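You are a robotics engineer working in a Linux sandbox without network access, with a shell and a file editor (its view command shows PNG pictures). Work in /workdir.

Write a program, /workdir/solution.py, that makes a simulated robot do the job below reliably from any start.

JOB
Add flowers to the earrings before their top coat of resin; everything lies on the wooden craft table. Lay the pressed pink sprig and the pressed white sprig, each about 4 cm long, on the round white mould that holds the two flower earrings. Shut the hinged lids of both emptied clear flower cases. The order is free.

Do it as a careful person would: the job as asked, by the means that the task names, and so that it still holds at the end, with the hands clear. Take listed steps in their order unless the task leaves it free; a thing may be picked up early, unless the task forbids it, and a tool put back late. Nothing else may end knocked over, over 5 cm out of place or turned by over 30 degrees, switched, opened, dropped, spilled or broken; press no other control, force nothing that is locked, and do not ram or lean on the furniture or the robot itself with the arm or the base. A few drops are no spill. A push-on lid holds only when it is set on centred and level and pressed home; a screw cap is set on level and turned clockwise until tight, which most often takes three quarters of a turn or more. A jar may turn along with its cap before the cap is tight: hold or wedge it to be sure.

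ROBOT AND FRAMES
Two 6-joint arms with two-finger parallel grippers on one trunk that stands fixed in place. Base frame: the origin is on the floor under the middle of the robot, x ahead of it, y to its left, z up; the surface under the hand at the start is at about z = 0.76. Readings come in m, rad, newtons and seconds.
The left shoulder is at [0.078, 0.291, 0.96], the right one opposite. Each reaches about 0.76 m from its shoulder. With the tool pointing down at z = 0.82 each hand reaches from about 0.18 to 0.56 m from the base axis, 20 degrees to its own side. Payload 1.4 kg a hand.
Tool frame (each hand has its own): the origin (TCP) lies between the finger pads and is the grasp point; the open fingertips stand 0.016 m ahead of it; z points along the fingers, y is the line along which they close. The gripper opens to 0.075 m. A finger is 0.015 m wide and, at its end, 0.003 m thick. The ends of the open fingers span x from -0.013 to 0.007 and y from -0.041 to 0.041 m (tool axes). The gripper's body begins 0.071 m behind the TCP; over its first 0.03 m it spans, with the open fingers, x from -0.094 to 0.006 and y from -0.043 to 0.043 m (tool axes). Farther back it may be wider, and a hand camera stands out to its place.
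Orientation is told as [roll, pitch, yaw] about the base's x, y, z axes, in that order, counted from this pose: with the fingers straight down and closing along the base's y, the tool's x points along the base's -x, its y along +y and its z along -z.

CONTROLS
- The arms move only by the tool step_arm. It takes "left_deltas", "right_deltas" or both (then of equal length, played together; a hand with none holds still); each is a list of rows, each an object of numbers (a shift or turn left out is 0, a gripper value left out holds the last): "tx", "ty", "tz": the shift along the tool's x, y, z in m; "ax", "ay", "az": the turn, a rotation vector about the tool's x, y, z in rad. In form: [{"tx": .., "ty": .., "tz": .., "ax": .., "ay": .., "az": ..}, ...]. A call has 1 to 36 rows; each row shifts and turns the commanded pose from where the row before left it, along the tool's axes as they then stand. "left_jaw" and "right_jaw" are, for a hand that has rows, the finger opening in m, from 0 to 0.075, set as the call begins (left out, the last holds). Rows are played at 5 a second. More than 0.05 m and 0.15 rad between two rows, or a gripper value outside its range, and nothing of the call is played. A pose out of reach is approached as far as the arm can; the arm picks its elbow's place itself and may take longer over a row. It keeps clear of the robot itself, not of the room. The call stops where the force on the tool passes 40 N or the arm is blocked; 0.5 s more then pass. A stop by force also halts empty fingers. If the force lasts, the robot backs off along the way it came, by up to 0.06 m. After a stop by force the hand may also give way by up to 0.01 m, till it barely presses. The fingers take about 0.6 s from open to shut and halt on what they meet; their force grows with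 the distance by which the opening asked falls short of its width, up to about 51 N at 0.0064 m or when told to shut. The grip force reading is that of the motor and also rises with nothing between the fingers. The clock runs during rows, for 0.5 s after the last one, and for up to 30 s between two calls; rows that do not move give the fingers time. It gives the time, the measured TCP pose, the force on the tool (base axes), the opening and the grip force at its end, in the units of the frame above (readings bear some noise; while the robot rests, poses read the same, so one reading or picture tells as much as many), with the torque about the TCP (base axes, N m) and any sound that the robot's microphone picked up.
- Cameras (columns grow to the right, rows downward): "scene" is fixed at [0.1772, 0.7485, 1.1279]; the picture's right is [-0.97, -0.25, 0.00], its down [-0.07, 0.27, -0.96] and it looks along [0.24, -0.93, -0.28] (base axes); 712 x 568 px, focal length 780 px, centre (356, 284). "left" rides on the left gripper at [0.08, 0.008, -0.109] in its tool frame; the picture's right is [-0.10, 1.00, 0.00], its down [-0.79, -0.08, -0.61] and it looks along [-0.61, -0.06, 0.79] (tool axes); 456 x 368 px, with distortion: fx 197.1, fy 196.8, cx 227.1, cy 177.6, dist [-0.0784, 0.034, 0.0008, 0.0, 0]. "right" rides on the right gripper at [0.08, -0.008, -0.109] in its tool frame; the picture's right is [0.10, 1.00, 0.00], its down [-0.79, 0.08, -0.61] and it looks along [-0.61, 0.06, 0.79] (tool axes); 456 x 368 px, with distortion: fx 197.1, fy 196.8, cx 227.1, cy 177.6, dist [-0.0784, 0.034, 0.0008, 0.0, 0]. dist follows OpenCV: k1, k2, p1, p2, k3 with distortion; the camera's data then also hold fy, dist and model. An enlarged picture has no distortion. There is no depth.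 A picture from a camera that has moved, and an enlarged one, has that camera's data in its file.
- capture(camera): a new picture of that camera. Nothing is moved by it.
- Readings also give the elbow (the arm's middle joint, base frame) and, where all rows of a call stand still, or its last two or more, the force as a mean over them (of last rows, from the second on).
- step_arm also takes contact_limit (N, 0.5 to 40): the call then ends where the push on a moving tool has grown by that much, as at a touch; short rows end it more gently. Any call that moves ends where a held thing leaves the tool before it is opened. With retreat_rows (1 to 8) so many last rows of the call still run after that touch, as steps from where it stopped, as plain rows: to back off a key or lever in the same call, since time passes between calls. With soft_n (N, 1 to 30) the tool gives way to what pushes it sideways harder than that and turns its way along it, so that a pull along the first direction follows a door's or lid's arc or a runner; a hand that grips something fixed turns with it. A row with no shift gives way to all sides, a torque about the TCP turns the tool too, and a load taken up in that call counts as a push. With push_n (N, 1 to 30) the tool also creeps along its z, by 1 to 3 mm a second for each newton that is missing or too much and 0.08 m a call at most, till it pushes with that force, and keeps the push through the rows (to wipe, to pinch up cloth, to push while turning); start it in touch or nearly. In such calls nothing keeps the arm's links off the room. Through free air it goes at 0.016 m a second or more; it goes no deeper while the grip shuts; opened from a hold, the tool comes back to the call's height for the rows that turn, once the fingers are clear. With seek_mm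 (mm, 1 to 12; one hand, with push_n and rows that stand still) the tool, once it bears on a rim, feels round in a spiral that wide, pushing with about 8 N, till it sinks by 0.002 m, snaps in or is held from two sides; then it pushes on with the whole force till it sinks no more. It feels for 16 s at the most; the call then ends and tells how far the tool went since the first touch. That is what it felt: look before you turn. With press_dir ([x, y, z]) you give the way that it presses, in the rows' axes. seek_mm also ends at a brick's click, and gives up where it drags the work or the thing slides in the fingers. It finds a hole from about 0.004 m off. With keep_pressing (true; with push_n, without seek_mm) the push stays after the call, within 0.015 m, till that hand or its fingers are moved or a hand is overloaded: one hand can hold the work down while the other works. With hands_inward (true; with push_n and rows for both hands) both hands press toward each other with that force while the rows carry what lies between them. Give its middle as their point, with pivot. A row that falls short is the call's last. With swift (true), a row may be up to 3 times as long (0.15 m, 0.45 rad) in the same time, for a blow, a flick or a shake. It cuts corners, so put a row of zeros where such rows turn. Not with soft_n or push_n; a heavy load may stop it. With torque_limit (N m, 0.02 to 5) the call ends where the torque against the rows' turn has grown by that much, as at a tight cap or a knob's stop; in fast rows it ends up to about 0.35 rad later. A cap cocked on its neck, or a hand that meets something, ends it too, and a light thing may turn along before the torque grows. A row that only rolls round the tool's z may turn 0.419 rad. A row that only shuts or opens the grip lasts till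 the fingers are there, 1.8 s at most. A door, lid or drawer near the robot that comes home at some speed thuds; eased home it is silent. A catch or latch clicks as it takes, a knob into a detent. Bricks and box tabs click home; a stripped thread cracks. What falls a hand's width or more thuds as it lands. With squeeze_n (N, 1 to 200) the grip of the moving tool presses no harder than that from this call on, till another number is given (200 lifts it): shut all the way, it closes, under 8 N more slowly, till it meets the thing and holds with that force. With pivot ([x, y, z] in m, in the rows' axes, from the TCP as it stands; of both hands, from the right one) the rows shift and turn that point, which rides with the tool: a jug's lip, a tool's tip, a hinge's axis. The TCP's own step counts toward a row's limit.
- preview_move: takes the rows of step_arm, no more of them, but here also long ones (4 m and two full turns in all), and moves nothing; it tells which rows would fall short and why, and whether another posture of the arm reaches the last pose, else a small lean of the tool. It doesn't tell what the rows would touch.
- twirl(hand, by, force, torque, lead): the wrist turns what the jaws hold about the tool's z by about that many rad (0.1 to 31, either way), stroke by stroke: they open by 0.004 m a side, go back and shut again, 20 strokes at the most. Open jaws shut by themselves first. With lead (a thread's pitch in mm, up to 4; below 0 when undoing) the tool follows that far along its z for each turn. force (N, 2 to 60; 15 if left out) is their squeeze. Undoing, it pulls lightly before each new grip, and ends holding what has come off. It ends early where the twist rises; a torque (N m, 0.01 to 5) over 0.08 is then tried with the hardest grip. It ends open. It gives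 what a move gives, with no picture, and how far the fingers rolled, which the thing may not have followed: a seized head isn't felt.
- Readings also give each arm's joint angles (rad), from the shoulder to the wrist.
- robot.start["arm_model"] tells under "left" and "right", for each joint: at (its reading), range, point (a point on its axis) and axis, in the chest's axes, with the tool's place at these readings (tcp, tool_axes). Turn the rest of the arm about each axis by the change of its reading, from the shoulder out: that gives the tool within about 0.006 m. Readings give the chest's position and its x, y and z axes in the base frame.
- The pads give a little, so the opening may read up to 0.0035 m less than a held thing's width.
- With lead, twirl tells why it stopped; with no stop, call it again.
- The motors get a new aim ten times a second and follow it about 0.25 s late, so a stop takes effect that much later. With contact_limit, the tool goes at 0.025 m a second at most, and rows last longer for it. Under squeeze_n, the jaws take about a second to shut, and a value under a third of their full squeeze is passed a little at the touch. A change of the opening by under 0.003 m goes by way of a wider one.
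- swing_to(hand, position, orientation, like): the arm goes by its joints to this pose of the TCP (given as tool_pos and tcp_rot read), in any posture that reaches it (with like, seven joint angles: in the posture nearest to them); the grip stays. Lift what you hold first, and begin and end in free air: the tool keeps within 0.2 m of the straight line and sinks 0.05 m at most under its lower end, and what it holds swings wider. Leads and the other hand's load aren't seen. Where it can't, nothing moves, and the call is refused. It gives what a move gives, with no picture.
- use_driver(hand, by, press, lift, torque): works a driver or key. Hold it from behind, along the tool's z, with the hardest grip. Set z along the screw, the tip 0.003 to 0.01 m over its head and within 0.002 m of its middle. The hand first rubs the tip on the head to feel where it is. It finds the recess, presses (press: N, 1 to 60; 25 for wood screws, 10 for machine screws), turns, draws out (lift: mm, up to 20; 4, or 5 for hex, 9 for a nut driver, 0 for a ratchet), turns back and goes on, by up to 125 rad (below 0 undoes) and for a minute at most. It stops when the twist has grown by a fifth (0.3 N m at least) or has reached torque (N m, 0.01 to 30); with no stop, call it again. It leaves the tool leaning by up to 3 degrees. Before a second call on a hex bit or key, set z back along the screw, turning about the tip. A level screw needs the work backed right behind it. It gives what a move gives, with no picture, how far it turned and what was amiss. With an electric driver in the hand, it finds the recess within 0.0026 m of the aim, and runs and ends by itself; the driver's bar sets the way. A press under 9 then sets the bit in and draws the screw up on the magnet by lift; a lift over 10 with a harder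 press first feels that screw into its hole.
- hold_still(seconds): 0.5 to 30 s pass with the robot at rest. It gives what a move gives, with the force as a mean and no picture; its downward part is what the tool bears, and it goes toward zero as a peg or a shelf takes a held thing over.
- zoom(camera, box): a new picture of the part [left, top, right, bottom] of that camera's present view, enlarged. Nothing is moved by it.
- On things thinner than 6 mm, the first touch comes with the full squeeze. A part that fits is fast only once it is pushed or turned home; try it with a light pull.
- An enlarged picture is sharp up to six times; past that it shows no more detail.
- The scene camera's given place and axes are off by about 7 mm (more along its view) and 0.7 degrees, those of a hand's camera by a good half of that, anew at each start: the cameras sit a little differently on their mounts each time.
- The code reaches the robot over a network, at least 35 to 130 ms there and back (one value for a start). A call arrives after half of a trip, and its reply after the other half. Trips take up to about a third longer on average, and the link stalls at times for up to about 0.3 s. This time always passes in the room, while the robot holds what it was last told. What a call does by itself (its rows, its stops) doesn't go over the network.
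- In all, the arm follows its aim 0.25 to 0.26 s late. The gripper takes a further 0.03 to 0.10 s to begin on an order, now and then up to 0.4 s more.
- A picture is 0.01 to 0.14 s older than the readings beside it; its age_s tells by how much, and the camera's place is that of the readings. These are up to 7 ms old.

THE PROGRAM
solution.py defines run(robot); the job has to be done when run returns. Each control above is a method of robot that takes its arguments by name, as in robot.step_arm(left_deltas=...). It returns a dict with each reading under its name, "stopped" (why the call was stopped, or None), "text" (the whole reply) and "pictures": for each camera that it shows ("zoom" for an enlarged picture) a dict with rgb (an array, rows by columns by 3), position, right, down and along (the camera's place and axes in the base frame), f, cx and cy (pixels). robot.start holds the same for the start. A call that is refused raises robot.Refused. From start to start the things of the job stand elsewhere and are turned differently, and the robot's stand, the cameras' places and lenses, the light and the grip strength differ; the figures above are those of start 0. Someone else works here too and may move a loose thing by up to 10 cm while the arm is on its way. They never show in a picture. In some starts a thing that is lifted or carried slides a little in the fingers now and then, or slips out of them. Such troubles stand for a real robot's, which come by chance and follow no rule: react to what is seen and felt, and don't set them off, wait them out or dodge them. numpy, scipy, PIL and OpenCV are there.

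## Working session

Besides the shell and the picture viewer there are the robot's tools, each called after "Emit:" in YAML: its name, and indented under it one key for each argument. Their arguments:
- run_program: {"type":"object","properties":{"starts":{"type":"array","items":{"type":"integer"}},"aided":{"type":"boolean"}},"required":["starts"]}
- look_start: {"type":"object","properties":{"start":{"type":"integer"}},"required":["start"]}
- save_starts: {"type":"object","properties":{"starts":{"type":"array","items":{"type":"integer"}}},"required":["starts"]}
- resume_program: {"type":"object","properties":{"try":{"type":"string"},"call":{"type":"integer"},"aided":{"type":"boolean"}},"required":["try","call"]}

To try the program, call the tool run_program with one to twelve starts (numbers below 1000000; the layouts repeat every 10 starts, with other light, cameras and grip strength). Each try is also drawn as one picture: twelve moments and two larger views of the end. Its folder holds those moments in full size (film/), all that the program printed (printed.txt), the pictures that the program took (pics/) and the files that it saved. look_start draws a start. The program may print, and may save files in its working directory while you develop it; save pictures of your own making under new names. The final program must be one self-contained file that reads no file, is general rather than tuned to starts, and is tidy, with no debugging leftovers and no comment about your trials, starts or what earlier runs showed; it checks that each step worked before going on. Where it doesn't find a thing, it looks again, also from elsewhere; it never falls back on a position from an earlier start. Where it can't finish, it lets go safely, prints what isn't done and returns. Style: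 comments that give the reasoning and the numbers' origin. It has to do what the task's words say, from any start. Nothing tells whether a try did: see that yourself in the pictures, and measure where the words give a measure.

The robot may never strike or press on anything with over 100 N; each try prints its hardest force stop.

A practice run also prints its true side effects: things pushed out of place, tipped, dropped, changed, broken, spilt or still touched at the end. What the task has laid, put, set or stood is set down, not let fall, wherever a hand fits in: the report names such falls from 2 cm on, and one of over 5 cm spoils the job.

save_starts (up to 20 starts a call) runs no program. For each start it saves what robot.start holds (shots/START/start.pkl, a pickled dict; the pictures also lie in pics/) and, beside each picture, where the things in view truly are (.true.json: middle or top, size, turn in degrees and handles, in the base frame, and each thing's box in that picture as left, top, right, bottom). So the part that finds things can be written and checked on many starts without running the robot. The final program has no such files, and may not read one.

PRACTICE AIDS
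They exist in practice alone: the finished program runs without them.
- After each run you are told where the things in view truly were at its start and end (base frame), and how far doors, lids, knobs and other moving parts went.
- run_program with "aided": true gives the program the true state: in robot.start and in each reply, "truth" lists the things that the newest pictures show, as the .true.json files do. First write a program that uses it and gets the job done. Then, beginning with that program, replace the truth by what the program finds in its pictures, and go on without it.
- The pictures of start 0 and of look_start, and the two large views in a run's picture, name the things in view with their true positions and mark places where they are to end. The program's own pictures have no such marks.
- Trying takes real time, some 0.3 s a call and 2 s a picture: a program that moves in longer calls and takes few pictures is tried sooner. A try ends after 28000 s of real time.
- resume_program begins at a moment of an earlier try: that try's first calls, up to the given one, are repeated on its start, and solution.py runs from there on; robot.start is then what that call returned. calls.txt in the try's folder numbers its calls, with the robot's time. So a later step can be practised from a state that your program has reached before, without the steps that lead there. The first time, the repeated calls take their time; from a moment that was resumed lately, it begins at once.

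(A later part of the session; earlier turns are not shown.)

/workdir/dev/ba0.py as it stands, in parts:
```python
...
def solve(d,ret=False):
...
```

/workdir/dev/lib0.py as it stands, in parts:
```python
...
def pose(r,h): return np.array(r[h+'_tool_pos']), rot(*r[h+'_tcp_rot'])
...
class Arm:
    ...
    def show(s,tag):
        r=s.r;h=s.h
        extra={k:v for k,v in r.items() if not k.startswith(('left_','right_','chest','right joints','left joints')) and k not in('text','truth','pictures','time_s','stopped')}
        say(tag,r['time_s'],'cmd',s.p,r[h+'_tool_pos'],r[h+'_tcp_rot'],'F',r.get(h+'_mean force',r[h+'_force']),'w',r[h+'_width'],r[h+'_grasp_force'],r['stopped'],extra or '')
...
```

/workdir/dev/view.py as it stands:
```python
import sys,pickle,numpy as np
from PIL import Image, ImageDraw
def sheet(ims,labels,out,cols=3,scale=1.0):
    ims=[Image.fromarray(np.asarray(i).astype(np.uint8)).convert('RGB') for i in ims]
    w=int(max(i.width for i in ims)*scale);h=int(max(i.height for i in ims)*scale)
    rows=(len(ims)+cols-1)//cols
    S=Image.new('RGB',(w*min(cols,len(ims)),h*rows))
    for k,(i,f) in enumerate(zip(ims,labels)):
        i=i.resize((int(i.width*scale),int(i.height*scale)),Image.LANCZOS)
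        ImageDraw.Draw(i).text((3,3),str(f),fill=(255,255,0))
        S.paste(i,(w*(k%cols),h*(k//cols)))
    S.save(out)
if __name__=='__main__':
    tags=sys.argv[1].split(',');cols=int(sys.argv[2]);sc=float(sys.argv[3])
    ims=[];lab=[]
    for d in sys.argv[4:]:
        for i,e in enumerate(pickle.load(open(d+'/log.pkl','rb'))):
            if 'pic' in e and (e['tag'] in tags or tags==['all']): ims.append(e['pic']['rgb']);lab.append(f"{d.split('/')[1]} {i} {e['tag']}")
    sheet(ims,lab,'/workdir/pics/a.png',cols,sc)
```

View /workdir/pics/a.png

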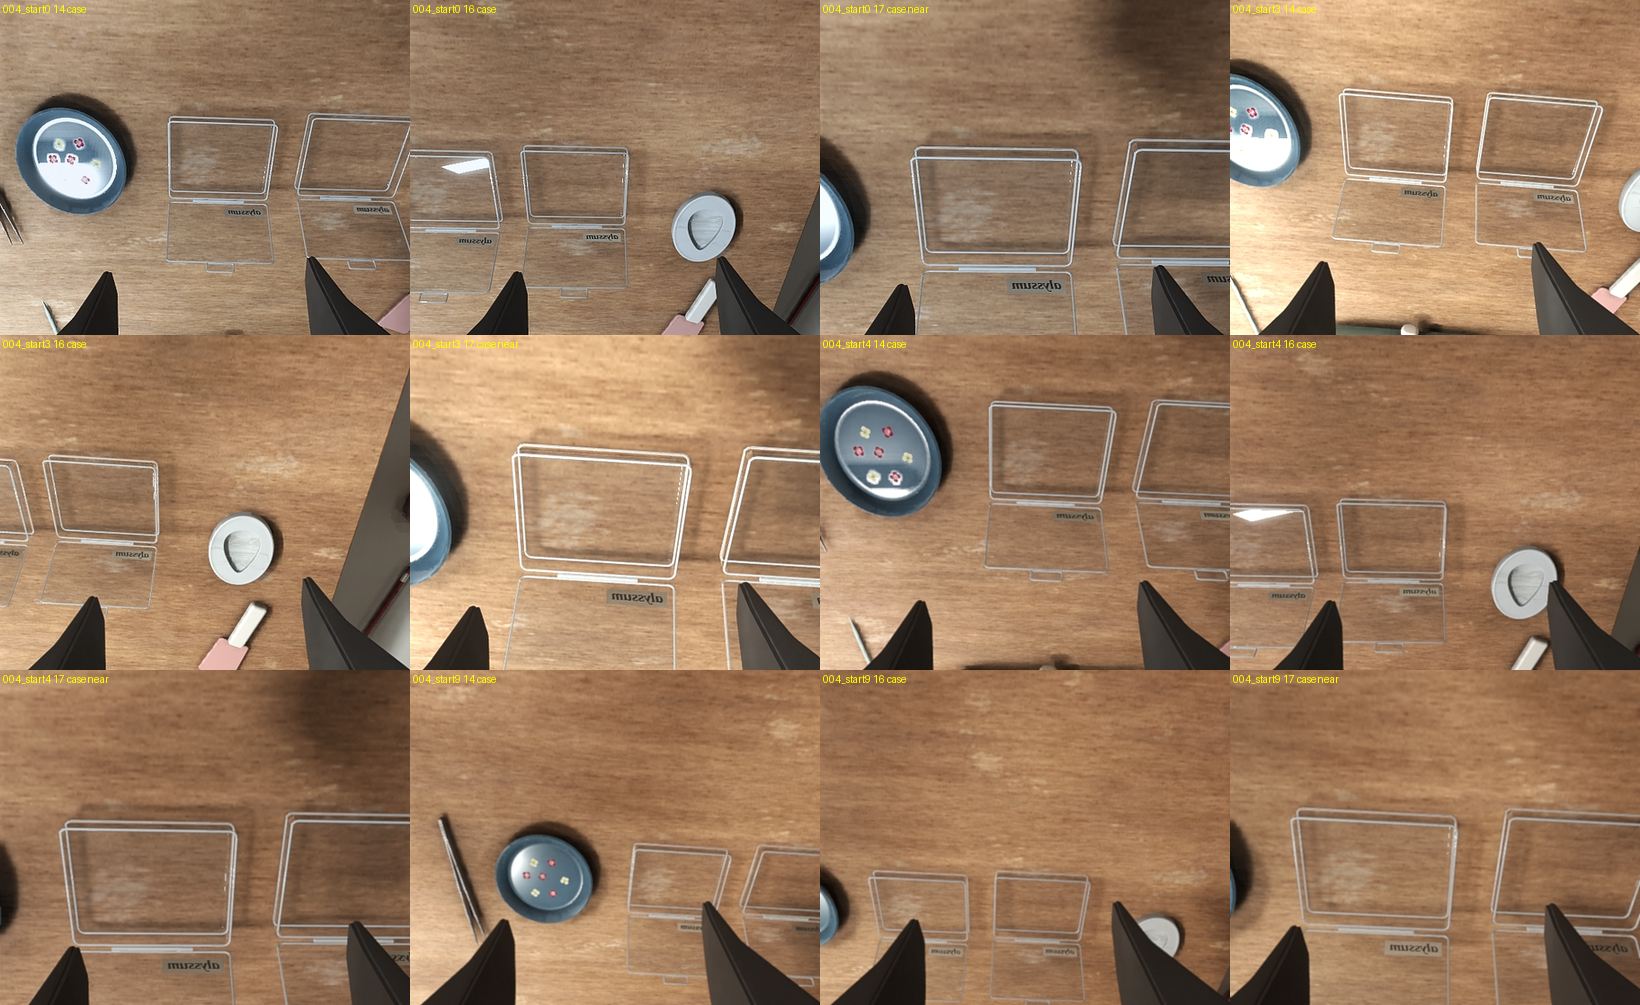

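```bash
cd /workdir; mkdir -p src; cat > src/a_geom.py <<'E'
import cv2
import numpy as np
from scipy import ndimage
from scipy.optimize import least_squares, minimize

# ---------------------------------------------------------------- geometry

TABLE_Z = 0.76      # given; every height below is counted from this plane
TIP_AHEAD = 0.016   # given: the fingertips stand this far ahead of the TCP
JAW_OPEN = 0.075    # given: widest opening
UP = np.array([0.0, 0.0, 1.0])
FINGERS_DOWN = np.diag([-1.0, 1.0, -1.0])   # tool axes at zero roll, pitch, yaw


def turn(vector):
    """Rotation matrix of a rotation vector."""
    return cv2.Rodrigues(np.asarray(vector, float))[0]


def turn_vector(matrix):
    return cv2.Rodrigues(matrix)[0].ravel()


def heading(angle):
    """Level unit vector at that angle from the base's x."""
    return np.array([np.cos(angle), np.sin(angle), 0.0])


def wrap(angle):
    return (angle + np.pi) % (2 * np.pi) - np.pi


def above(point, height):
    """The point straight over `point`, `height` above the table."""
    return np.array([point[0], point[1], TABLE_Z + height])


def apart(a, b):
    """Level distance between two points."""
    return float(np.hypot(a[0] - b[0], a[1] - b[1]))


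def blur(image, sigma):
    return cv2.GaussianBlur(image, (0, 0), sigma)


def disc(radius):
    """Round structuring element, radius in pixels."""
    span = np.arange(-int(radius), int(radius) + 1)
    return (np.hypot(*np.meshgrid(span, span)) <= radius).astype(np.uint8)


def sample(image, pixels):
    """Bilinear values of a one-channel image at (column, row) places."""
    return ndimage.map_coordinates(image, [pixels[..., 1], pixels[..., 0]], order=1)


class View:
    """A picture, with its camera's place and axes (right, down, along)."""

    def __init__(self, picture):
        self.rgb = np.ascontiguousarray(picture["rgb"], np.uint8)
        self.focal = np.array([picture["f"], picture.get("fy", picture["f"])])
        self.middle = np.array([picture["cx"], picture["cy"]])
        self.dist = np.array(picture.get("dist", np.zeros(5)), float)
        self.place = np.array(picture["position"], float)
        axes = np.stack([picture[k] for k in ("right", "down", "along")], 1)
        left, _, right = np.linalg.svd(axes)    # the given axes are rounded
        self.axes = left @ right
        self.free = np.ones(self.rgb.shape[:2], np.uint8)   # not hidden by the hand

    def project(self, points):
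        local = (points - self.place) @ self.axes
        # The clip keeps points beside or behind the camera out of the picture.
        flat = np.clip(local[..., :2] / np.maximum(local[..., 2:], 1e-4), -3, 3)
        x, y = flat[..., 0], flat[..., 1]
        k1, k2, p1, p2, k3 = self.dist
        r2 = x * x + y * y
        gain = 1 + r2 * (k1 + r2 * (k2 + r2 * k3))
        bent = np.stack([x * gain + 2 * p1 * x * y + p2 * (r2 + 2 * x * x),
                         y * gain + 2 * p2 * x * y + p1 * (r2 + 2 * y * y)], -1)
        return bent * self.focal + self.middle

    def rays(self, pixels):
        """Lines of sight in the camera's own axes."""
        lens = np.array([[self.focal[0], 0, self.middle[0]],
                         [0, self.focal[1], self.middle[1]], [0, 0, 1]])
        flat = cv2.undistortPoints(np.array(pixels, float).reshape(-1, 1, 2), lens, self.dist)
        return np.c_[flat.reshape(-1, 2), np.ones(len(flat))]


def meet_level(place, directions, z):
    """Where lines from `place` meet the level plane at z."""
    return place + directions * ((z - place[2]) / directions[..., 2:])


class Plan:
    """A view redrawn to scale, as seen from straight above, for one height.

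    Rows run along `yaw` (the base's x if 0), columns a quarter turn left of it.
    """

    def __init__(self, view, centre, half, cell, yaw=0.0):
        span = np.arange(-round(half / cell), round(half / cell) + 1) * cell
        self.cell = cell
        self.points = (centre + span[:, None, None] * heading(yaw)
                       + span[None, :, None] * heading(yaw + np.pi / 2))
        self.pixels = view.project(self.points).astype(np.float32)
        self.rgb = self.redraw(view.rgb)
        self.seen = cv2.remap(view.free, self.pixels, None, cv2.INTER_NEAREST) > 0

    def redraw(self, image):
        return cv2.remap(image, self.pixels, None, cv2.INTER_LINEAR,
                         borderMode=cv2.BORDER_REPLICATE)

    def point(self, row, column):
        corner = self.points[0, 0]
        return (corner + np.multiply.outer(row, self.points[1, 0] - corner)
                + np.multiply.outer(column, self.points[0, 1] - corner))


# -------------------------------------------------------------- kinematics

class Chain:
    """One arm's joints, from robot.start["arm_model"], with its own errors.

    The motors read a few degrees off the true joint angles and the camera sits
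    a few millimetres off its given place. `errors` holds what calibrate() finds.
    """

    # Expected size of each error: five joint offsets (rad), four sag terms (rad
    # per m of reach for shoulder and elbow, rad for the wrist), then the
    # camera's shift (m) and turn (rad) on its mount. From the robot's data.
    ERROR_SIZES = np.array([0.02, 0.02, 0.06, 0.04, 0.03, 0.04, 0.04, 0.008, 0.008,
                            0.004, 0.004, 0.005, 0.005, 0.005, 0.005])

    def __init__(self, start, side):
        model = start["arm_model"][side]
        chest, chest_axes = np.array(start["chest position"]), np.array(start["chest axes"])
        self.rest = np.array(model["at"])
        self.limits = np.array(model["range"])
        self.axes = np.array(model["axis"]) @ chest_axes
        self.points = chest + np.array(model["point"]) @ chest_axes
        self.tcp = chest + np.array(model["tcp"]) @ chest_axes
        self.tool_axes = (np.array(model["tool_axes"]) @ chest_axes).T
        self.errors = np.zeros(len(self.ERROR_SIZES))

    def forward(self, angles):
        """TCP, tool axes and Jacobian at these joint angles."""
        rotation, shift, axes, points = np.eye(3), np.zeros(3), [], []
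        for axis, point, change in zip(self.axes, self.points, angles - self.rest):
            axes.append(rotation @ axis)
            points.append(rotation @ point + shift)
            rotation = rotation @ turn(axis * change)
            shift = points[-1] - rotation @ point
        tcp = rotation @ self.tcp + shift
        jacobian = np.c_[np.cross(axes, tcp - np.array(points)), axes].T
        return tcp, rotation @ self.tool_axes, jacobian

    def inverse(self, tcp, tool_axes):
        """Joint angles for a pose, and whether they reach it with room to spare."""
        angles = self.rest.copy()
        for _ in range(40):
            at, axes, jacobian = self.forward(angles)
            miss = np.r_[tcp - at, turn_vector(tool_axes @ axes.T)]
            if np.abs(miss).max() < 1e-4:
                break
            step = np.linalg.solve(jacobian.T @ jacobian + 1e-5 * np.eye(7), jacobian.T @ miss)
            step *= min(1.0, 0.4 / np.abs(step).max())
            angles = np.clip(angles + step, *self.limits.T)
        # 0.08 rad from each stop leaves room for corrections; the elbow keeps
        # 0.25 rad, since a stretched arm can no longer move along itself.
        spare = np.minimum(angles - self.limits[:, 0], self.limits[:, 1] - angles)
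        roomy = np.all(spare >= [0.08, 0.08, 0, 0.25, 0.08, 0.08, 0.08])
        return angles, bool(np.abs(miss).max() < 1e-3 and roomy)

    def slack(self, angles):
        """True joint angles less the read ones.

        The first joint's offset only turns this arm's whole picture of the
        table, which does no harm as each arm works from its own camera.
        """
        offsets, sag = self.errors[:5], self.errors[5:9]
        reach = apart(self.forward(angles)[0], self.points[0]) - 0.35
        return np.array([0, offsets[0] + sag[0] * reach, 0, offsets[1] + sag[1] * reach,
                         offsets[2] + sag[2] * np.cos(angles[6]),
                         offsets[3] + sag[3] * np.sin(angles[6]), offsets[4]])

    def correction(self, angles):
        """Turn and shift that carry a pose as read into the true pose."""
        read, read_axes, _ = self.forward(angles)
        true, true_axes, _ = self.forward(angles + self.slack(angles))
        rotation = true_axes @ read_axes.T
        return rotation, true - rotation @ read

    def true_camera(self, angles, place, axes):
        """The hand camera's true place and axes, from those given with a picture."""
        tool_axes = self.forward(angles)[1]
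        rotation, shift = self.correction(angles)
        return (rotation @ (place + tool_axes @ self.errors[9:12]) + shift,
                rotation @ turn(tool_axes @ self.errors[12:]) @ axes)

    def order_for(self, tcp, tool_axes):
        """The pose to command so that the tool truly gets to this one."""
        angles = self.inverse(tcp, tool_axes)[0]
        rotation, shift = self.correction(angles - self.slack(angles))
        return rotation.T @ (tcp - shift), rotation.T @ tool_axes


def read_pose(reply, side):
    roll, pitch, yaw = reply[side + "_tcp_rot"]
    axes = turn([0, 0, yaw]) @ turn([0, pitch, 0]) @ turn([roll, 0, 0]) @ FINGERS_DOWN
    return np.array(reply[side + "_tool_pos"], float), axes


class HandView(View):
    """A picture of a hand camera; `settle` corrects its place by the calibration."""

    def __init__(self, picture, reply, side):
        super().__init__(picture)
        self.given = self.place, self.axes
        self.angles = np.array(reply[side + "_joint angles"])
        self.jaw = reply[side + "_width"]
        tcp, tool_axes = read_pose(reply, side)
        self.mount = tool_axes.T @ (self.place - tcp), tool_axes.T @ self.axes

    def project_tool(self, points, errors):
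        """Pixels of points given in the tool's frame."""
        local = (points - self.mount[0] - errors[9:12]) @ turn(errors[12:]) @ self.mount[1]
        return self.project(self.place + local @ self.axes.T)

    def settle(self, chain):
        self.place, self.axes = chain.true_camera(self.angles, *self.given)
        # Mask the fingers (wedges, measured in enlarged pictures) and the body.
        self.free[:] = 1
        wedge = np.array([[0.006, -0.001, 0.017], [0.006, 0.004, 0.017],
                          [-0.009, -0.001, 0.017], [-0.009, 0.004, 0.017],
                          [0.008, 0.030, -0.058], [-0.094, 0.030, -0.058],
                          [0.008, -0.001, -0.071], [-0.094, -0.001, -0.058]])
        body = np.array([[x, y, z] for x in (0.008, -0.094) for y in (-0.07, 0.07)
                         for z in (-0.056, -0.15)])
        fingers = [(wedge + [0, self.jaw / 2, 0]) * [1, sign, 1] for sign in (-1, 1)]
        for part in fingers + [body]:
            corners = np.round(self.project_tool(part, chain.errors)).astype(np.int32)
            cv2.fillConvexPoly(self.free, cv2.convexHull(corners), 0)
        return self


# ------------------------------------------------------------- calibration

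def log_colour(rgb):
    """Logarithms turn lighting and colour cast into offsets; 8 tames dark noise."""
    return np.log(rgb.astype(np.float32) + 8)


def bare_wood(plan):
    """Where a plan shows the table: the hue of most of it, and not black."""
    colour = blur(log_colour(plan.rgb), 0.001 / plan.cell)
    warmth, light = colour[..., 0] - colour[..., 2], colour[..., 0]
    if not plan.seen.any():
        return plan.seen
    usual_warmth, usual_light = (np.percentile(v[plan.seen], 60) for v in (warmth, light))
    return plan.seen & (warmth > 0.45 * usual_warmth) & (light > usual_light - 1.2)


def grain_marks(view):
    """Recognisable spots of the wood grain: lines of sight and SIFT descriptors."""
    height = view.place[2] - TABLE_Z
    # Row 80 is the middle of the part of the picture that the hand leaves free.
    sight = view.rays([[view.middle[0], 80]])[0] @ view.axes.T
    plan = Plan(view, meet_level(view.place, sight, TABLE_Z), 0.9 * height, 0.001)
    grey = log_colour(view.rgb).mean(2)
    grain = np.clip(128 + 700 * plan.redraw(grey - blur(grey, 8)), 0, 255).astype(np.uint8)
    mask = cv2.erode(bare_wood(plan).astype(np.uint8), disc(8))
    sift = cv2.SIFT_create(contrastThreshold=0.02, edgeThreshold=15)
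    spots = sorted(sift.detect(grain, mask), key=lambda spot: -spot.response)[:1500]
    if len(spots) < 20:
        return None
    spots, descriptors = sift.compute(grain, spots)
    columns, rows = np.array([spot.pt for spot in spots]).T
    points = plan.point(rows, columns)
    return points, (points - view.place) @ view.axes, descriptors


def shared_marks(first, second):
    """Lines of sight, in each of two views, to up to 80 spots that both show."""
    pairs = np.array([(best.queryIdx, best.trainIdx) for best, other
                      in cv2.BFMatcher().knnMatch(first[2], second[2], k=2)
                      if best.distance < 0.8 * other.distance], int).reshape(-1, 2)
    # 6 degrees of error at 0.3 m, in both views, part a spot by 0.06 m at most.
    pairs = pairs[np.linalg.norm(first[0][pairs[:, 0]] - second[0][pairs[:, 1]], axis=1) < 0.06]
    if len(pairs) < 15:
        return None
    _, fits = cv2.findHomography(1000 * first[0][pairs[:, 0], :2],
                                 1000 * second[0][pairs[:, 1], :2], cv2.RANSAC, 1.5)
    if fits is None or fits.sum() < 15:
        return None
    pairs = pairs[fits.ravel() > 0][:80]
    return first[1][pairs[:, 0]], second[1][pairs[:, 1]]


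def fingertip_corners(jaw):
    """The corner of each fingertip that stands highest in the hand's picture."""
    return np.array([[0.0045, sign * (jaw / 2 + 0.001), TIP_AHEAD] for sign in (-1, 1)])


def find_fingertips(view):
    """Pixels of those corners, dark against the wood, or None."""
    red = blur(view.rgb[..., 0].astype(np.float32), 1.0)
    expected = view.project_tool(fingertip_corners(view.jaw), np.zeros(15))
    reach = int(0.1 * view.focal[0])    # 14 mm at the tips: three times the mount's error
    found = []
    for column, row in expected.astype(int):
        left, top = max(column - reach, 0), max(row - reach, 0)
        window = red[top:row + 2 * reach, left:column + reach]
        dark, light = np.percentile(window, 3), np.median(window[:reach])
        labels, count = ndimage.label(window < 0.6 * dark + 0.4 * light)
        if count == 0 or light < 1.8 * dark:
            return None
        rows, columns = np.nonzero(labels == 1 + np.argmax(np.bincount(labels.ravel())[1:]))
        if rows.min() == 0:
            return None
        found.append([left + columns[rows <= rows.min() + 2].mean(), top + rows.min() - 1.0])
    return np.array(found)


def calibrate(chain, views, tip_view):
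    """Fit the chain's errors; True if the pictures bear the result out.

    The table is flat, so the lines of sight to one spot of grain must meet on
    it from every pose. That gives the hand's true tilt and height. Where the
    fingertips show in the picture ties the camera to the fingers.
    """
    marks = [grain_marks(view) for view in views]
    links = [(i, j, shared_marks(marks[i], marks[j])) for i in range(len(views))
             for j in range(i) if marks[i] and marks[j]]
    links = [link for link in links if link[2]]
    tips = find_fingertips(tip_view)
    if len(links) < len(views) or tips is None:
        return False
    count = len(chain.ERROR_SIZES)
    play = np.array([0.001] * 3 + [0.003] * 3)   # backlash lets each pose differ by this

    def misfit(unknowns):
        chain.errors = unknowns[:count] * chain.ERROR_SIZES
        cameras = []
        for view, own in zip(views, unknowns[count:].reshape(-1, 6) * play):
            place, axes = chain.true_camera(view.angles, *view.given)
            cameras.append((place + own[:3], turn(own[3:]) @ axes))
        gaps = []
        for i, j, (rays_i, rays_j) in links:
            gaps.append(meet_level(cameras[i][0], rays_i @ cameras[i][1].T, TABLE_Z)
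                        - meet_level(cameras[j][0], rays_j @ cameras[j][1].T, TABLE_Z))
        tip_gaps = tip_view.project_tool(fingertip_corners(tip_view.jaw), chain.errors) - tips
        # In units of what each is good to: 0.7 mm for a spot, 1.5 px for a tip.
        return np.r_[unknowns, tip_gaps.ravel() / 1.5, np.vstack(gaps)[:, :2].ravel() / 0.0007]

    fit = least_squares(misfit, np.zeros(count + 6 * len(views)), max_nfev=12)
    gaps = misfit(fit.x)[len(fit.x):]
    for view in views:
        view.settle(chain)
    note("calib", len(links), np.round(fit.x[:count], 1), np.round(gaps[:4], 1), np.std(gaps[4:]).round(2), np.std(fit.x[count:]).round(2))  # DEV
    return bool(np.abs(gaps[:4]).max() < 4 and np.std(gaps[4:]) < 2)


E
cat > dev/off.py <<'E'
import sys,pickle,glob,time,os
sys.path.insert(0,'/workdir/dev')
from view import sheet
def note(*a): print(*a)
for f in sorted(glob.glob('/workdir/src/[ab]_*.py')): exec(compile(open(f).read(),f,'exec'))
np.set_printoptions(precision=4,suppress=True,linewidth=200)
def truth_of(L):
    T={}
    for e in L:
        for t in (e.get('truth') or e['r'].get('truth') or []): T[(t['name'],tuple(t['centre']))]=t
    return list(T.values())
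def load(d,side,redo=False):
    L=pickle.load(open(d+'/log.pkl','rb'));ch=Chain(L[0]['r'],side)
    V=[(e['tag'],HandView(e['pic'],e['r'],side).settle(ch)) for e in L if e.get('cam')==side]
    fn=f'{d}/cal_{side}.npy'
    if redo or not os.path.exists(fn):
        t=time.time();ok=calibrate(ch,[v for t_,v in V if t_=='ba'],[v for t_,v in V if t_=='tips'][0]);np.save(fn,ch.errors);print(d,side,ok,round(time.time()-t,1))
    ch.errors=np.load(fn)
    for t,v in V:v.settle(ch)
    return ch,V,truth_of(L)
E
cat > dev/t4.py <<'E'
exec(open('dev/off.py').read())
for d in sorted(glob.glob('runs/004_*')):
    for s in ('right','left'): load(d,s,True)
E
OMP_NUM_THREADS=1 python3 dev/t4.py
```

```text
calib 14 [-0.4  0.4 -0.6  0.3  0.5  0.9  0.6  0.1 -0.6  0.3 -0.7 -0.2 -0.6 -0.  -0.1] [-0.1  0.  -0.4 -0.1] 0.52 0.79
runs/004_start0 right True 1.9
calib 15 [-0.3  0.5 -0.3  0.9 -0.3 -0.   0.6  0.5 -0.9  0.9 -0.3  0.6  1.1 -0.8 -0.3] [ 0.4  0.6 -0.7  0.1] 0.41 0.62
runs/004_start0 left True 2.0
calib 15 [-0.5  0.8  0.1  0.6 -0.9  0.2  0.8  0.3 -1.1 -0.4  0.2 -0.3 -0.8 -1.3 -0.4] [ 0.6  0.9 -0.5 -0.1] 0.46 0.82
runs/004_start1 right True 2.3
runs/004_start1 left False 0.9
calib 15 [-0.5  1.1  0.5  0.8  0.5  0.2  0.4  0.4 -1.4 -0.7  0.7  1.4  0.1 -1.4 -0.3] [ 0.7  0.7 -1.1  0.2] 0.41 0.71
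runs/004_start2 right True 1.9
calib 15 [-1.9  0.1 -0.4  1.4 -2.6  0.7  1.2  0.2 -2.9 -2.8 -0.4  4.4  1.3 -5.1  0. ] [ 1.6 -0.2 -3.8  2.6] 0.47 1.63
runs/004_start2 left True 2.4
calib 14 [-0.3  0.8  0.7 -0.1  0.2  0.5  0.8  0.  -0.7 -0.8 -0.1 -0.2 -0.1 -1.8  0.4] [ 0.6  0.4 -0.2  0.5] 0.49 0.54
runs/004_start3 right True 2.1
calib 15 [-0.3  0.2 -1.  -0.2  0.1 -0.1  0.6  0.2 -0.7 -0.9  0.1  1.3 -0.  -1.5  0.3] [ 0.6 -0.3 -0.8  1. ] 0.46 0.68
runs/004_start3 left True 1.9
calib 15 [-0.5  0.7 -0.3  0.1 -1.6  0.4  0.9 -0.1 -0.5  1.4  0.3  0.4 -1.3 -1.  -0.2] [ 0.7  0.7 -0.  -0.2] 0.44 0.6
runs/004_start4 right True 2.0
calib 14 [ 0.2  0.7  1.2  0.3 -0.3  0.7  1.5  0.5 -1.  -1.3 -0.8  2.4  0.7 -1.2  0.4] [ 0.7 -0.4 -1.1  1.1] 0.42 0.74
runs/004_start4 left True 2.0
calib 15 [-0.4  0.6 -0.2  0.3  1.4  0.4  0.8 -0.1 -0.6 -0.3  0.1  0.2 -0.5 -1.1  0.5] [ 0.8  0.3 -0.4  0.2] 0.41 0.84
runs/004_start5 right True 1.8
calib 15 [-0.3  0.5 -0.4 -0.5  0.4  0.3  0.6  0.5 -1.  -0.1 -0.1  0.2  0.3 -0.5  0.1] [ 0.4 -0.2 -0.5  0.7] 0.41 0.86
runs/004_start5 left True 1.9
calib 14 [-0.3  0.8  1.   0.7  0.3 -0.   0.4  0.2 -0.5  0.8 -0.1 -0.3 -0.4 -1.7 -0.5] [ 0.1  0.4 -1.3  0.2] 0.46 0.71
runs/004_start7 right True 1.9
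calib 15 [-0.4  0.3 -0.   1.4 -3.5  0.1  0.6  0.3 -0.8  0.6  0.6  0.2 -1.1 -0.9  0.3] [ 0.6  0.6 -0.5  0. ] 0.44 0.75
runs/004_start7 left True 2.1
calib 15 [-0.4  0.5  0.1 -1.  -0.6 -0.1  0.9  0.5 -1.2 -0.1  0.4  0.4 -0.3 -0.7  0. ] [ 0.7  0.6 -0.2  0.2] 0.44 0.91
runs/004_start9 right True 2.1
calib 15 [-0.4  1.  -0.3  0.4  0.3  0.2  1.   0.2 -0.5 -0.8  0.8 -0.3  1.3 -1.6 -0. ] [ 0.3 -0.1 -0.5  0.9] 0.51 0.78
runs/004_start9 left True 2.1
```

```bash
cd /workdir; cat > dev/t5.py <<'E'
exec(open('dev/off.py').read())
ims=[];lab=[]
for d in sorted(glob.glob('runs/004_*'))[:5]:
    for s in ('right','left'):
        ch,V,T=load(d,s);v=[v for t,v in V if t=='tips'][0]
        im=v.rgb.copy();e=cv2.Canny(v.free*255,50,100)>0;im[e]=(0,255,0)
        t=find_fingertips(v)
        if t is not None:
            for p in t: cv2.circle(im,tuple(np.round(p).astype(int)),1,(255,0,0),-1)
        ims.append(im[60:260,40:416]);lab.append(d+s)
sheet(ims,lab,'pics/a.png',4,1.2)
E
python3 dev/t5.py
```

```text
(no output)
```

View /workdir/pics/a.png

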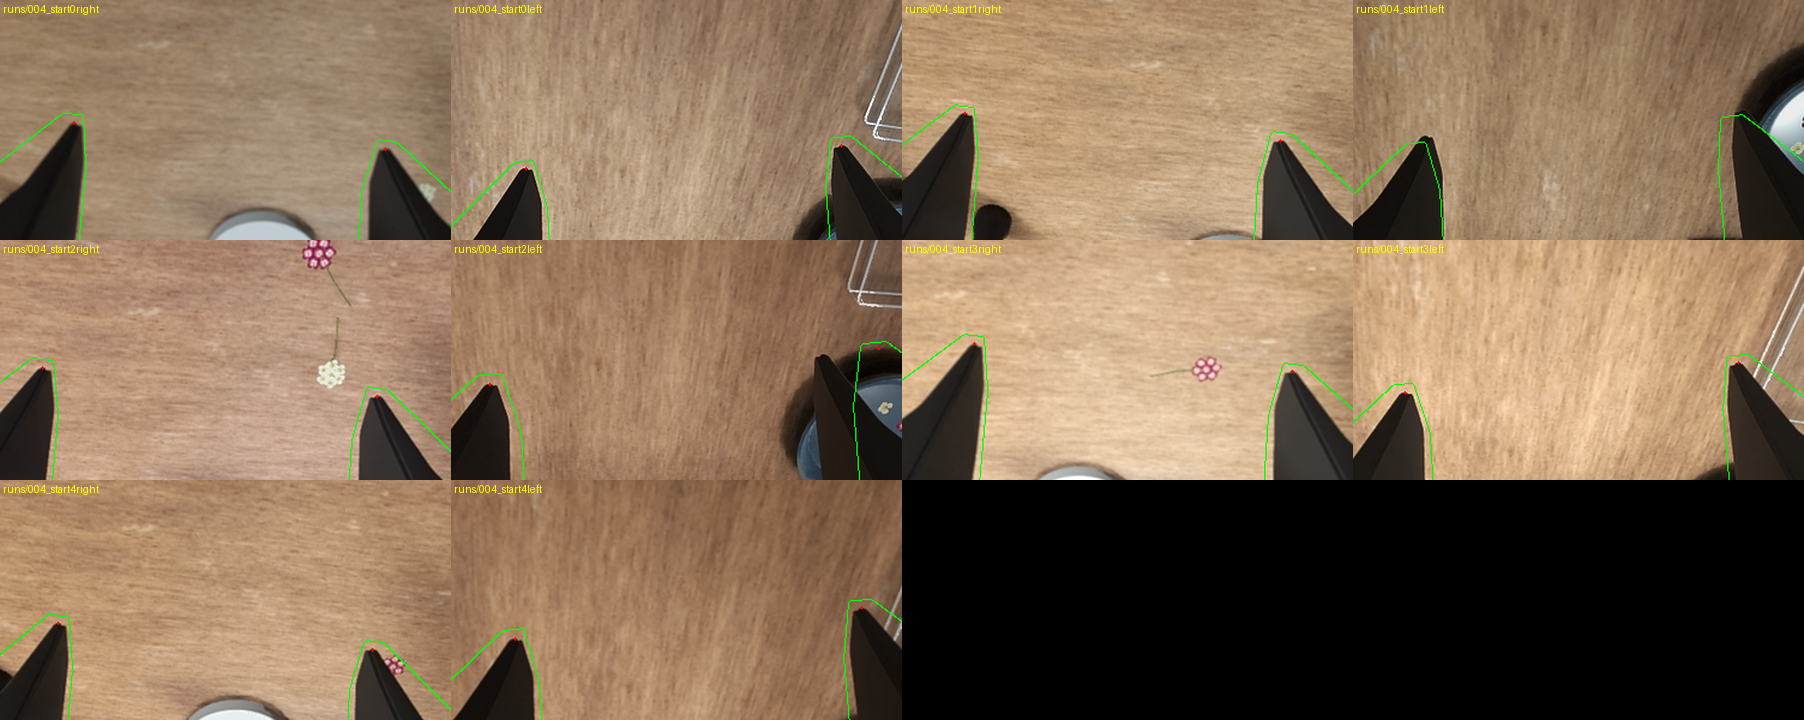

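```bash
cd /workdir; cat > dev/t6.py <<'E'
exec(open('dev/off.py').read())
out=[]
for d in sorted(glob.glob('runs/003_*'))+sorted(glob.glob('runs/004_*')):
    ch,V,T=load(d,'right');views=[v for t,v in V if t=='ba'][:13];tv=[v for t,v in V if t=='tips'][0]
    marks=[grain_marks(v) for v in views]
    links=[(i,j,shared_marks(marks[i],marks[j])) for i in range(len(views)) for j in range(i) if marks[i] and marks[j]];links=[l for l in links if l[2]]
    play=np.array([0.001]*3+[0.003]*3);S=ch.ERROR_SIZES*np.r_[[1]*5,[3]*4,[3]*3,[1.5]*3]
    def mis(u):
        ch.errors=u[:15]*S;cams=[]
        for v,o in zip(views,u[19:].reshape(-1,6)*play):
            p,a=ch.true_camera(v.angles,*v.given);cams.append((p+o[:3],turn(o[3:])@a))
        def fx(r):
            r=r.copy();r2=(r[:,:2]**2).sum(1,keepdims=True);r[:,:2]=r[:,:2]*(1+0.02*u[15]+0.02*u[18]*r2)+u[16:18]*3/197;return r
        g=[meet_level(cams[i][0],fx(a)@cams[i][1].T,TABLE_Z)-meet_level(cams[j][0],fx(b)@cams[j][1].T,TABLE_Z) for i,j,(a,b) in links]
        return np.r_[u,np.vstack(g)[:,:2].ravel()/0.0004]
    f=least_squares(mis,np.zeros(19+6*len(views)),max_nfev=10);mis(f.x)
    t=find_fingertips(tv);r=tv.rays(t)@(turn(ch.errors[12:])@tv.mount[1]).T;C=tv.mount[0]+ch.errors[9:12]
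    P=meet_level(C,r,0.016)
    o=np.r_[f.x[15]*2,f.x[16:18]*3,f.x[18]*2,ch.errors[9:12]*1000,np.degrees(ch.errors[12:]),P[:,:2].ravel()*1000,ch.errors[5:9]*100];out.append(o);print(o.round(1))
print('f% cx cy k1% | mount mm | rot | tips | sag');print(np.mean(out,0).round(1));print(np.std(out,0).round(1))
ims=[];lab=[]
for d in ['runs/004_start3','runs/004_start9','runs/004_start0']:
    ch,V,T=load(d,'right')
    for v in [v for t,v in V if t=='ba'][:4]:
        p=Plan(v,above([0.4,-0.23],0),0.3,0.001);ims.append((p.rgb*p.seen[...,None])[20:540]);lab.append(d)
sheet(ims,lab,'pics/a.png',4,0.75)
E
OMP_NUM_THREADS=1 python3 dev/t6.py
```

```text
calib 151 [-1.3  2.4 -1.   0.3  0.3 -1.6  3.9 -0.2 -0.  -0.2 -0.7  0.1 -0.6  0.6 -0.1] [-1.4 -0.7  1.1 -0.4] 0.47 1.46
runs/003_start0 right True 16.9
[ -0.6  -3.6   5.   -4.6  19.   13.9  20.8  -0.2  -0.6  -0.   34.  -17.   34.   47.   -8.1  20.2   1.3  -1.6]
calib 158 [-1.1  2.  -1.   0.2 -0.1 -1.2  3.   0.1 -0.3 -0.6  0.3  0.9 -0.5 -1.8  0.3] [ 1.1  0.9  0.6 -0.6] 0.38 1.22
runs/003_start10 right True 15.1
[ -0.3  -3.4  -0.1  -2.7   0.2  18.1   2.2  -0.1  -0.2  -0.1   6.9 -22.7   6.6  55.8  -1.9   7.5  -0.1   0. ]
calib 156 [-0.9  2.3  0.3 -0.1  0.2 -1.8  3.6  0.1 -0.1 -1.1 -0.2 -0.   0.1 -1.   0.9] [-0.   0.1  1.5  0.2] 0.4 1.11
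runs/003_start3 right True 15.2
[ -0.4  -3.8   0.7  -2.5  -0.5  17.3   7.8   0.1  -0.5  -0.   12.  -18.5  12.3  53.1  -7.6  17.2   0.5  -0.6]
[ -0.2  -2.3   0.6  -0.8   4.3   9.    3.5  -0.2  -0.3   0.    9.5 -25.4   9.4  48.9   0.9   6.8   0.2  -0.9]
[ -0.4  -3.4   0.7  -0.8   3.5  16.9   6.5  -0.3  -0.3  -0.1  14.5 -20.4  14.1  52.5   0.7   7.3  -0.5  -0.8]
[ -0.2  -4.9  -0.5  -0.3  -1.9  27.7  10.6  -0.1  -0.3  -0.    8.4 -12.7   8.1  62.9  -1.6   5.8  -0.3  -0.9]
[ -0.2  -1.4  -0.6  -0.7  -4.6   5.8   4.3  -0.1  -0.4   0.    6.6 -30.7   6.7  43.   -0.2   7.   -0.9  -0.3]
[ -0.4  -4.3   0.4  -1.6   8.4  21.4  12.1  -0.5  -0.5  -0.2  13.4 -15.9  13.1  55.5   3.5   8.6  -0.7  -0.7]
[ -0.3  -2.    0.5  -0.4   2.5   9.8   5.2  -0.2  -0.3   0.1  10.9 -28.1  10.9  46.5   1.4   5.   -0.6  -0.3]
[ -0.3  -0.5  -0.3   0.3   3.4   4.1   1.3  -0.3  -0.4  -0.    6.9 -33.1   6.6  42.4  -1.5   6.7  -1.   -0.1]
[ -0.4  -3.3   1.6  -0.2   7.3  16.5  12.9  -0.1  -0.3  -0.1  18.8 -20.8  18.7  49.8  -2.    7.5   0.1  -1.2]
f% cx cy k1% | mount mm | rot | tips | sag
[ -0.3  -3.    0.7  -1.3   3.8  14.6   7.9  -0.2  -0.4  -0.   12.9 -22.3  12.8  50.7  -1.5   9.   -0.2  -0.7]
[0.1 1.2 1.5 1.4 6.  6.7 5.5 0.1 0.1 0.1 7.6 6.1 7.6 5.8 3.4 4.7 0.6 0.5]
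```

View /workdir/pics/a.png

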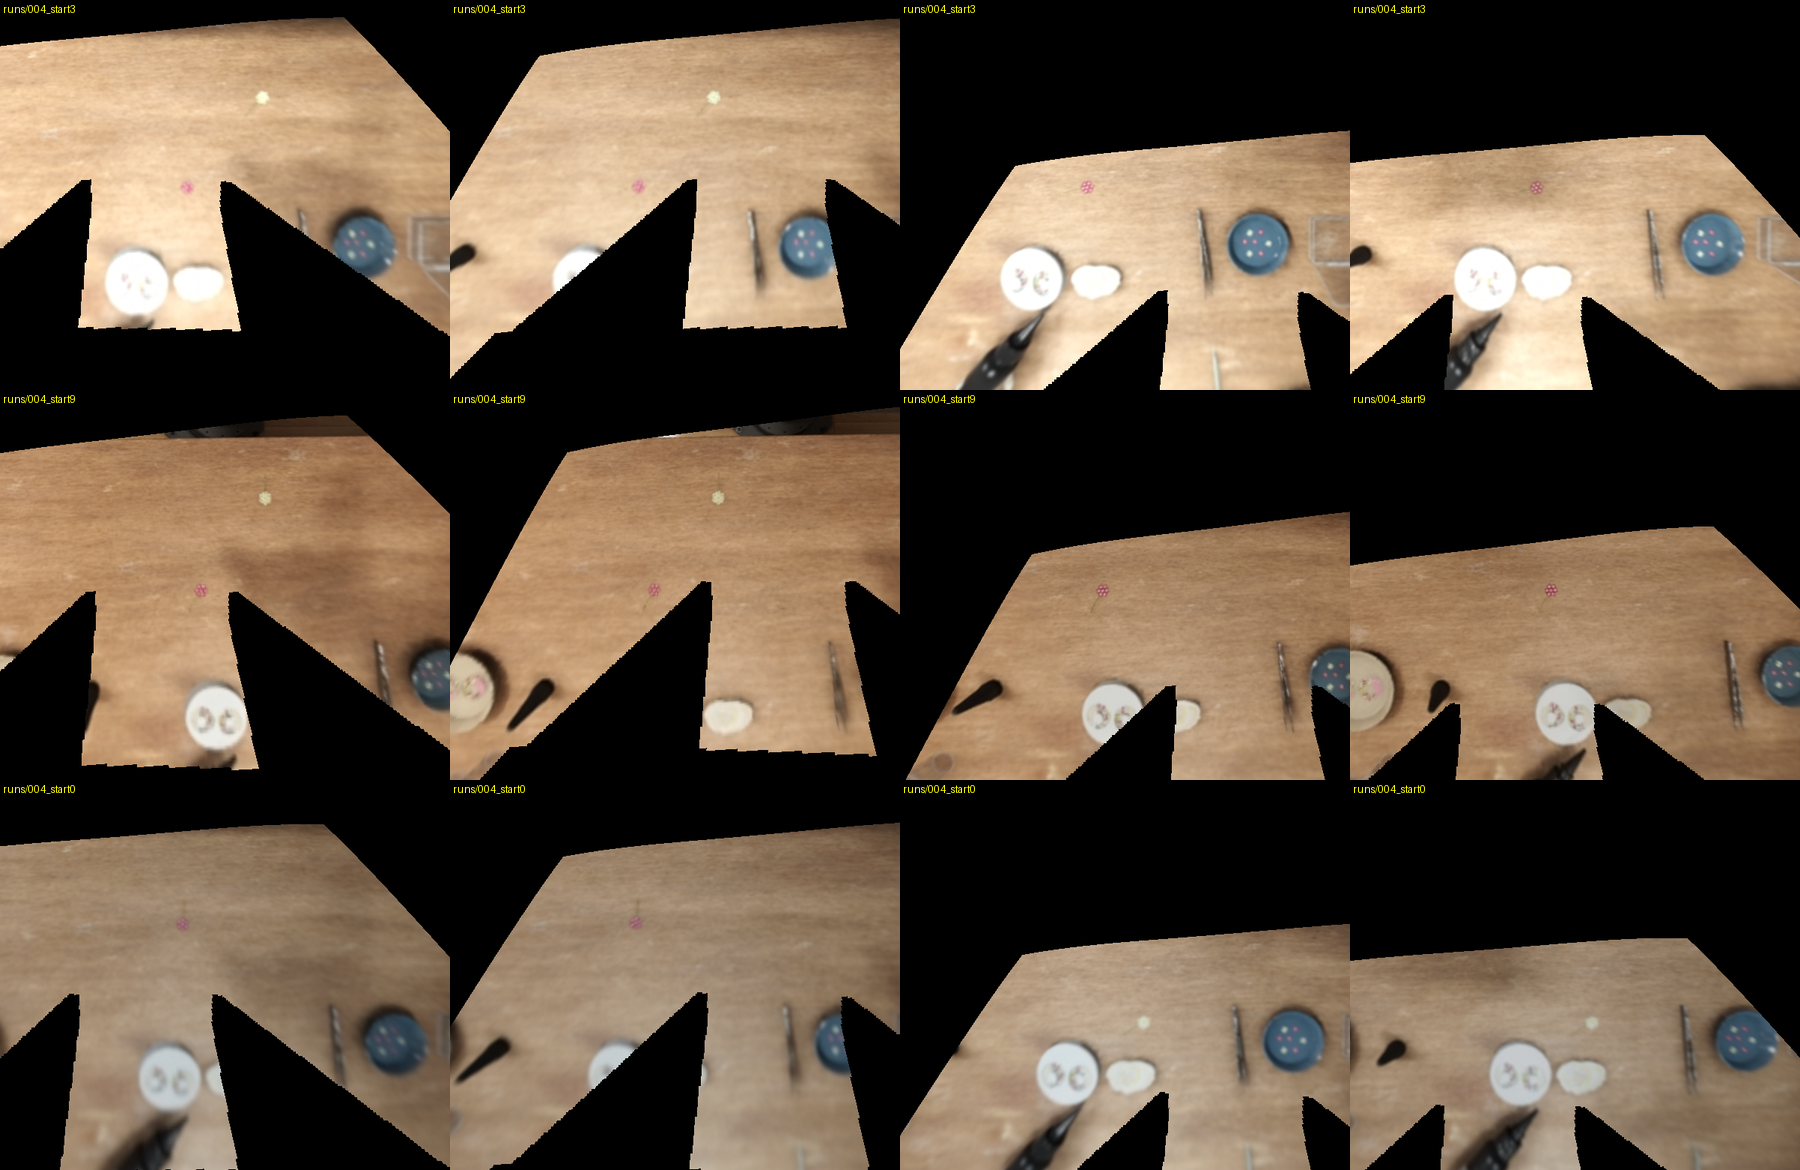

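```bash
cd /workdir; python3 - <<'E'
import re
s=open('src/a_geom.py').read()
old=s[s.index("        gaps = []\n        for i, j, (rays_i"):s.index("        tip_gaps =")]
new='''        gaps = []
        for i, j, (rays_i, rays_j) in links:
            # Carried from one picture over the table into the other: a gap taken
            # in metres would reward a fit that shrinks the whole scene.
            spots = meet_level(cameras[i][0], rays_i @ cameras[i][1].T, TABLE_Z)
            local = (spots - cameras[j][0]) @ cameras[j][1]
            gaps.append(local[:, :2] / local[:, 2:] - rays_j[:, :2] / rays_j[:, 2:])
'''
s=s.replace(old,new).replace("0.7 mm for a spot, 1.5 px for a tip","half a pixel for a spot, 1.5 px for a tip").replace("np.vstack(gaps)[:, :2].ravel() / 0.0007]","np.vstack(gaps).ravel() / 0.0025]")
open('src/a_geom.py','w').write(s)
s=open('dev/t6.py').read()
s=s.replace("g=[meet_level(cams[i][0],fx(a)@cams[i][1].T,TABLE_Z)-meet_level(cams[j][0],fx(b)@cams[j][1].T,TABLE_Z) for i,j,(a,b) in links]","n=lambda r:r/r[:,2:]\n        g=[n((meet_level(cams[i][0],fx(n(a))@cams[i][1].T,TABLE_Z)-cams[j][0])@cams[j][1])-fx(n(b)) for i,j,(a,b) in links]").replace("/0.0004]","/0.002]")
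s=s[:s.index('ims=[]')]
open('dev/t6.py','w').write(s)
E
OMP_NUM_THREADS=1 python3 dev/t6.py
```

```text
[-13.8   0.2 -22.4  -0.5  29.   -4.8  -5.2  -0.8  -2.1   0.   23.6 -40.5  23.   40.8   6.9   7.1  -7.5   7.8]
[ -5.8   0.4  -8.5  -0.3  10.4  -0.6  -1.1  -0.3  -0.7  -0.   13.8 -41.9  13.2  39.1   4.8   2.5  -3.4   3.6]
[ -6.1   0.5  -8.7  -0.1   9.   -2.7  -3.   -0.1  -0.8   0.   14.5 -40.6  14.6  37.8  -1.1   5.3  -3.2   3.5]
[ -5.6   0.3  -8.7  -0.1  13.8  -3.4 -11.   -0.3  -0.5   0.1   9.7 -40.9   9.5  42.4   5.6  -1.4  -2.7   3.2]
[ -5.    0.5  -7.2  -0.1  10.4  -0.5  -8.3  -0.4  -0.5  -0.1  12.4 -41.3  11.8  40.8   3.4   0.5  -2.8   2.9]
[ -3.3   0.7  -4.6  -0.    5.9   2.2   0.2  -0.   -0.3   0.    9.9 -41.5   9.5  41.    1.1  -1.2  -1.5   1.7]
[ -3.5   0.4  -4.6  -0.1   6.2  -2.6  -7.7  -0.1  -0.4   0.1  10.8 -41.8  10.9  39.1   0.5   0.8  -2.    2.4]
[ -5.    0.2  -7.5  -0.1  17.1  -0.7  -4.   -0.6  -0.5  -0.2  11.4 -41.7  10.9  39.9   4.9   0.2  -3.    3.1]
[ -4.4   0.4  -6.4  -0.1   9.1  -1.   -6.3  -0.1  -0.4   0.2  10.2 -41.9  10.2  40.    3.3   0.7  -2.6   2.8]
[ -2.4   0.6  -3.1   0.   10.7   0.1 -10.1  -0.3  -0.3   0.    7.8 -39.9   7.4  42.4   0.6  -0.3  -1.4   1.9]
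[ -4.8   0.1  -6.9  -0.   10.5  -0.1  -3.8  -0.3  -0.4  -0.1  11.5 -41.5  11.2  39.7   0.1   1.6  -2.    2.3]
f% cx cy k1% | mount mm | rot | tips | sag
[ -5.4   0.4  -8.   -0.1  12.   -1.3  -5.5  -0.3  -0.6   0.   12.3 -41.2  12.   40.3   2.7   1.4  -2.9   3.2]
[2.9 0.2 4.9 0.1 6.2 1.9 3.4 0.2 0.5 0.1 4.  0.6 3.9 1.3 2.5 2.5 1.6 1.6]
```

```bash
cd /workdir; sed -i 's#/0.002\]#/0.002/(1+0.02*u[15]+0.02*u[18]*0.6)]#' dev/t6.py; OMP_NUM_THREADS=1 python3 dev/t6.py
```

```text
[ -1.2   0.4  -1.4  -0.1   4.1  -2.8  -6.2  -0.2   0.1   0.    5.  -39.5   5.   40.3   2.9  -0.6  -0.4   0.3]
[ -1.2   0.4  -1.3  -0.1   2.4   0.   -1.4  -0.1  -0.   -0.    7.7 -41.6   7.2  38.9   2.7  -0.   -1.    1.1]
[  0.3   0.4   0.8  -0.   -1.8  -1.9  -4.1   0.1   0.2   0.    5.9 -40.4   6.3  37.9   1.8  -1.1  -0.1   0.3]
[ -0.3   0.4  -0.4   0.1   3.   -2.7  -6.7  -0.1   0.    0.1   3.1 -39.5   3.   40.7   2.5  -0.1   0.1  -0.2]
[ -0.5   0.3  -0.4   0.    1.3   0.1  -4.6  -0.2  -0.   -0.1   6.8 -40.    6.4  39.4   2.7   0.4  -0.6   0. ]
[  0.1   0.5   0.3   0.   -0.8   2.7   3.1   0.    0.    0.    5.9 -40.1   5.6  40.2   1.   -1.4   0.1  -0.4]
[  0.5   0.4   1.2  -0.   -1.9  -2.   -4.   -0.   -0.    0.    5.8 -40.5   6.   37.9   1.1   0.2  -0.1  -0.1]
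[ -0.    0.4   0.3   0.    7.1  -0.    0.   -0.4  -0.   -0.2   5.5 -40.5   5.2  38.1   3.2   0.9  -0.5  -0.1]
[ -0.5   0.3  -0.3  -0.    1.2  -0.5  -3.1  -0.1  -0.    0.2   5.3 -40.6   5.4  39.    1.9   1.2  -0.6   0.3]
[ -0.2   0.5  -0.1   0.1   6.4   0.5  -7.5  -0.2  -0.1   0.    5.6 -38.9   5.3  41.7   1.1  -0.7  -0.5   0.6]
[ -0.7   0.4  -0.6   0.    2.2   0.3  -0.9  -0.1  -0.   -0.1   6.2 -40.7   6.1  38.3  -0.5   1.7   0.   -0.3]
f% cx cy k1% | mount mm | rot | tips | sag
[ -0.3   0.4  -0.2  -0.    2.1  -0.6  -3.2  -0.1   0.    0.    5.7 -40.2   5.6  39.3   1.8   0.   -0.3   0.1]
[0.5 0.1 0.8 0.1 2.8 1.6 3.  0.1 0.1 0.1 1.1 0.7 1.  1.2 1.  0.9 0.3 0.4]
```

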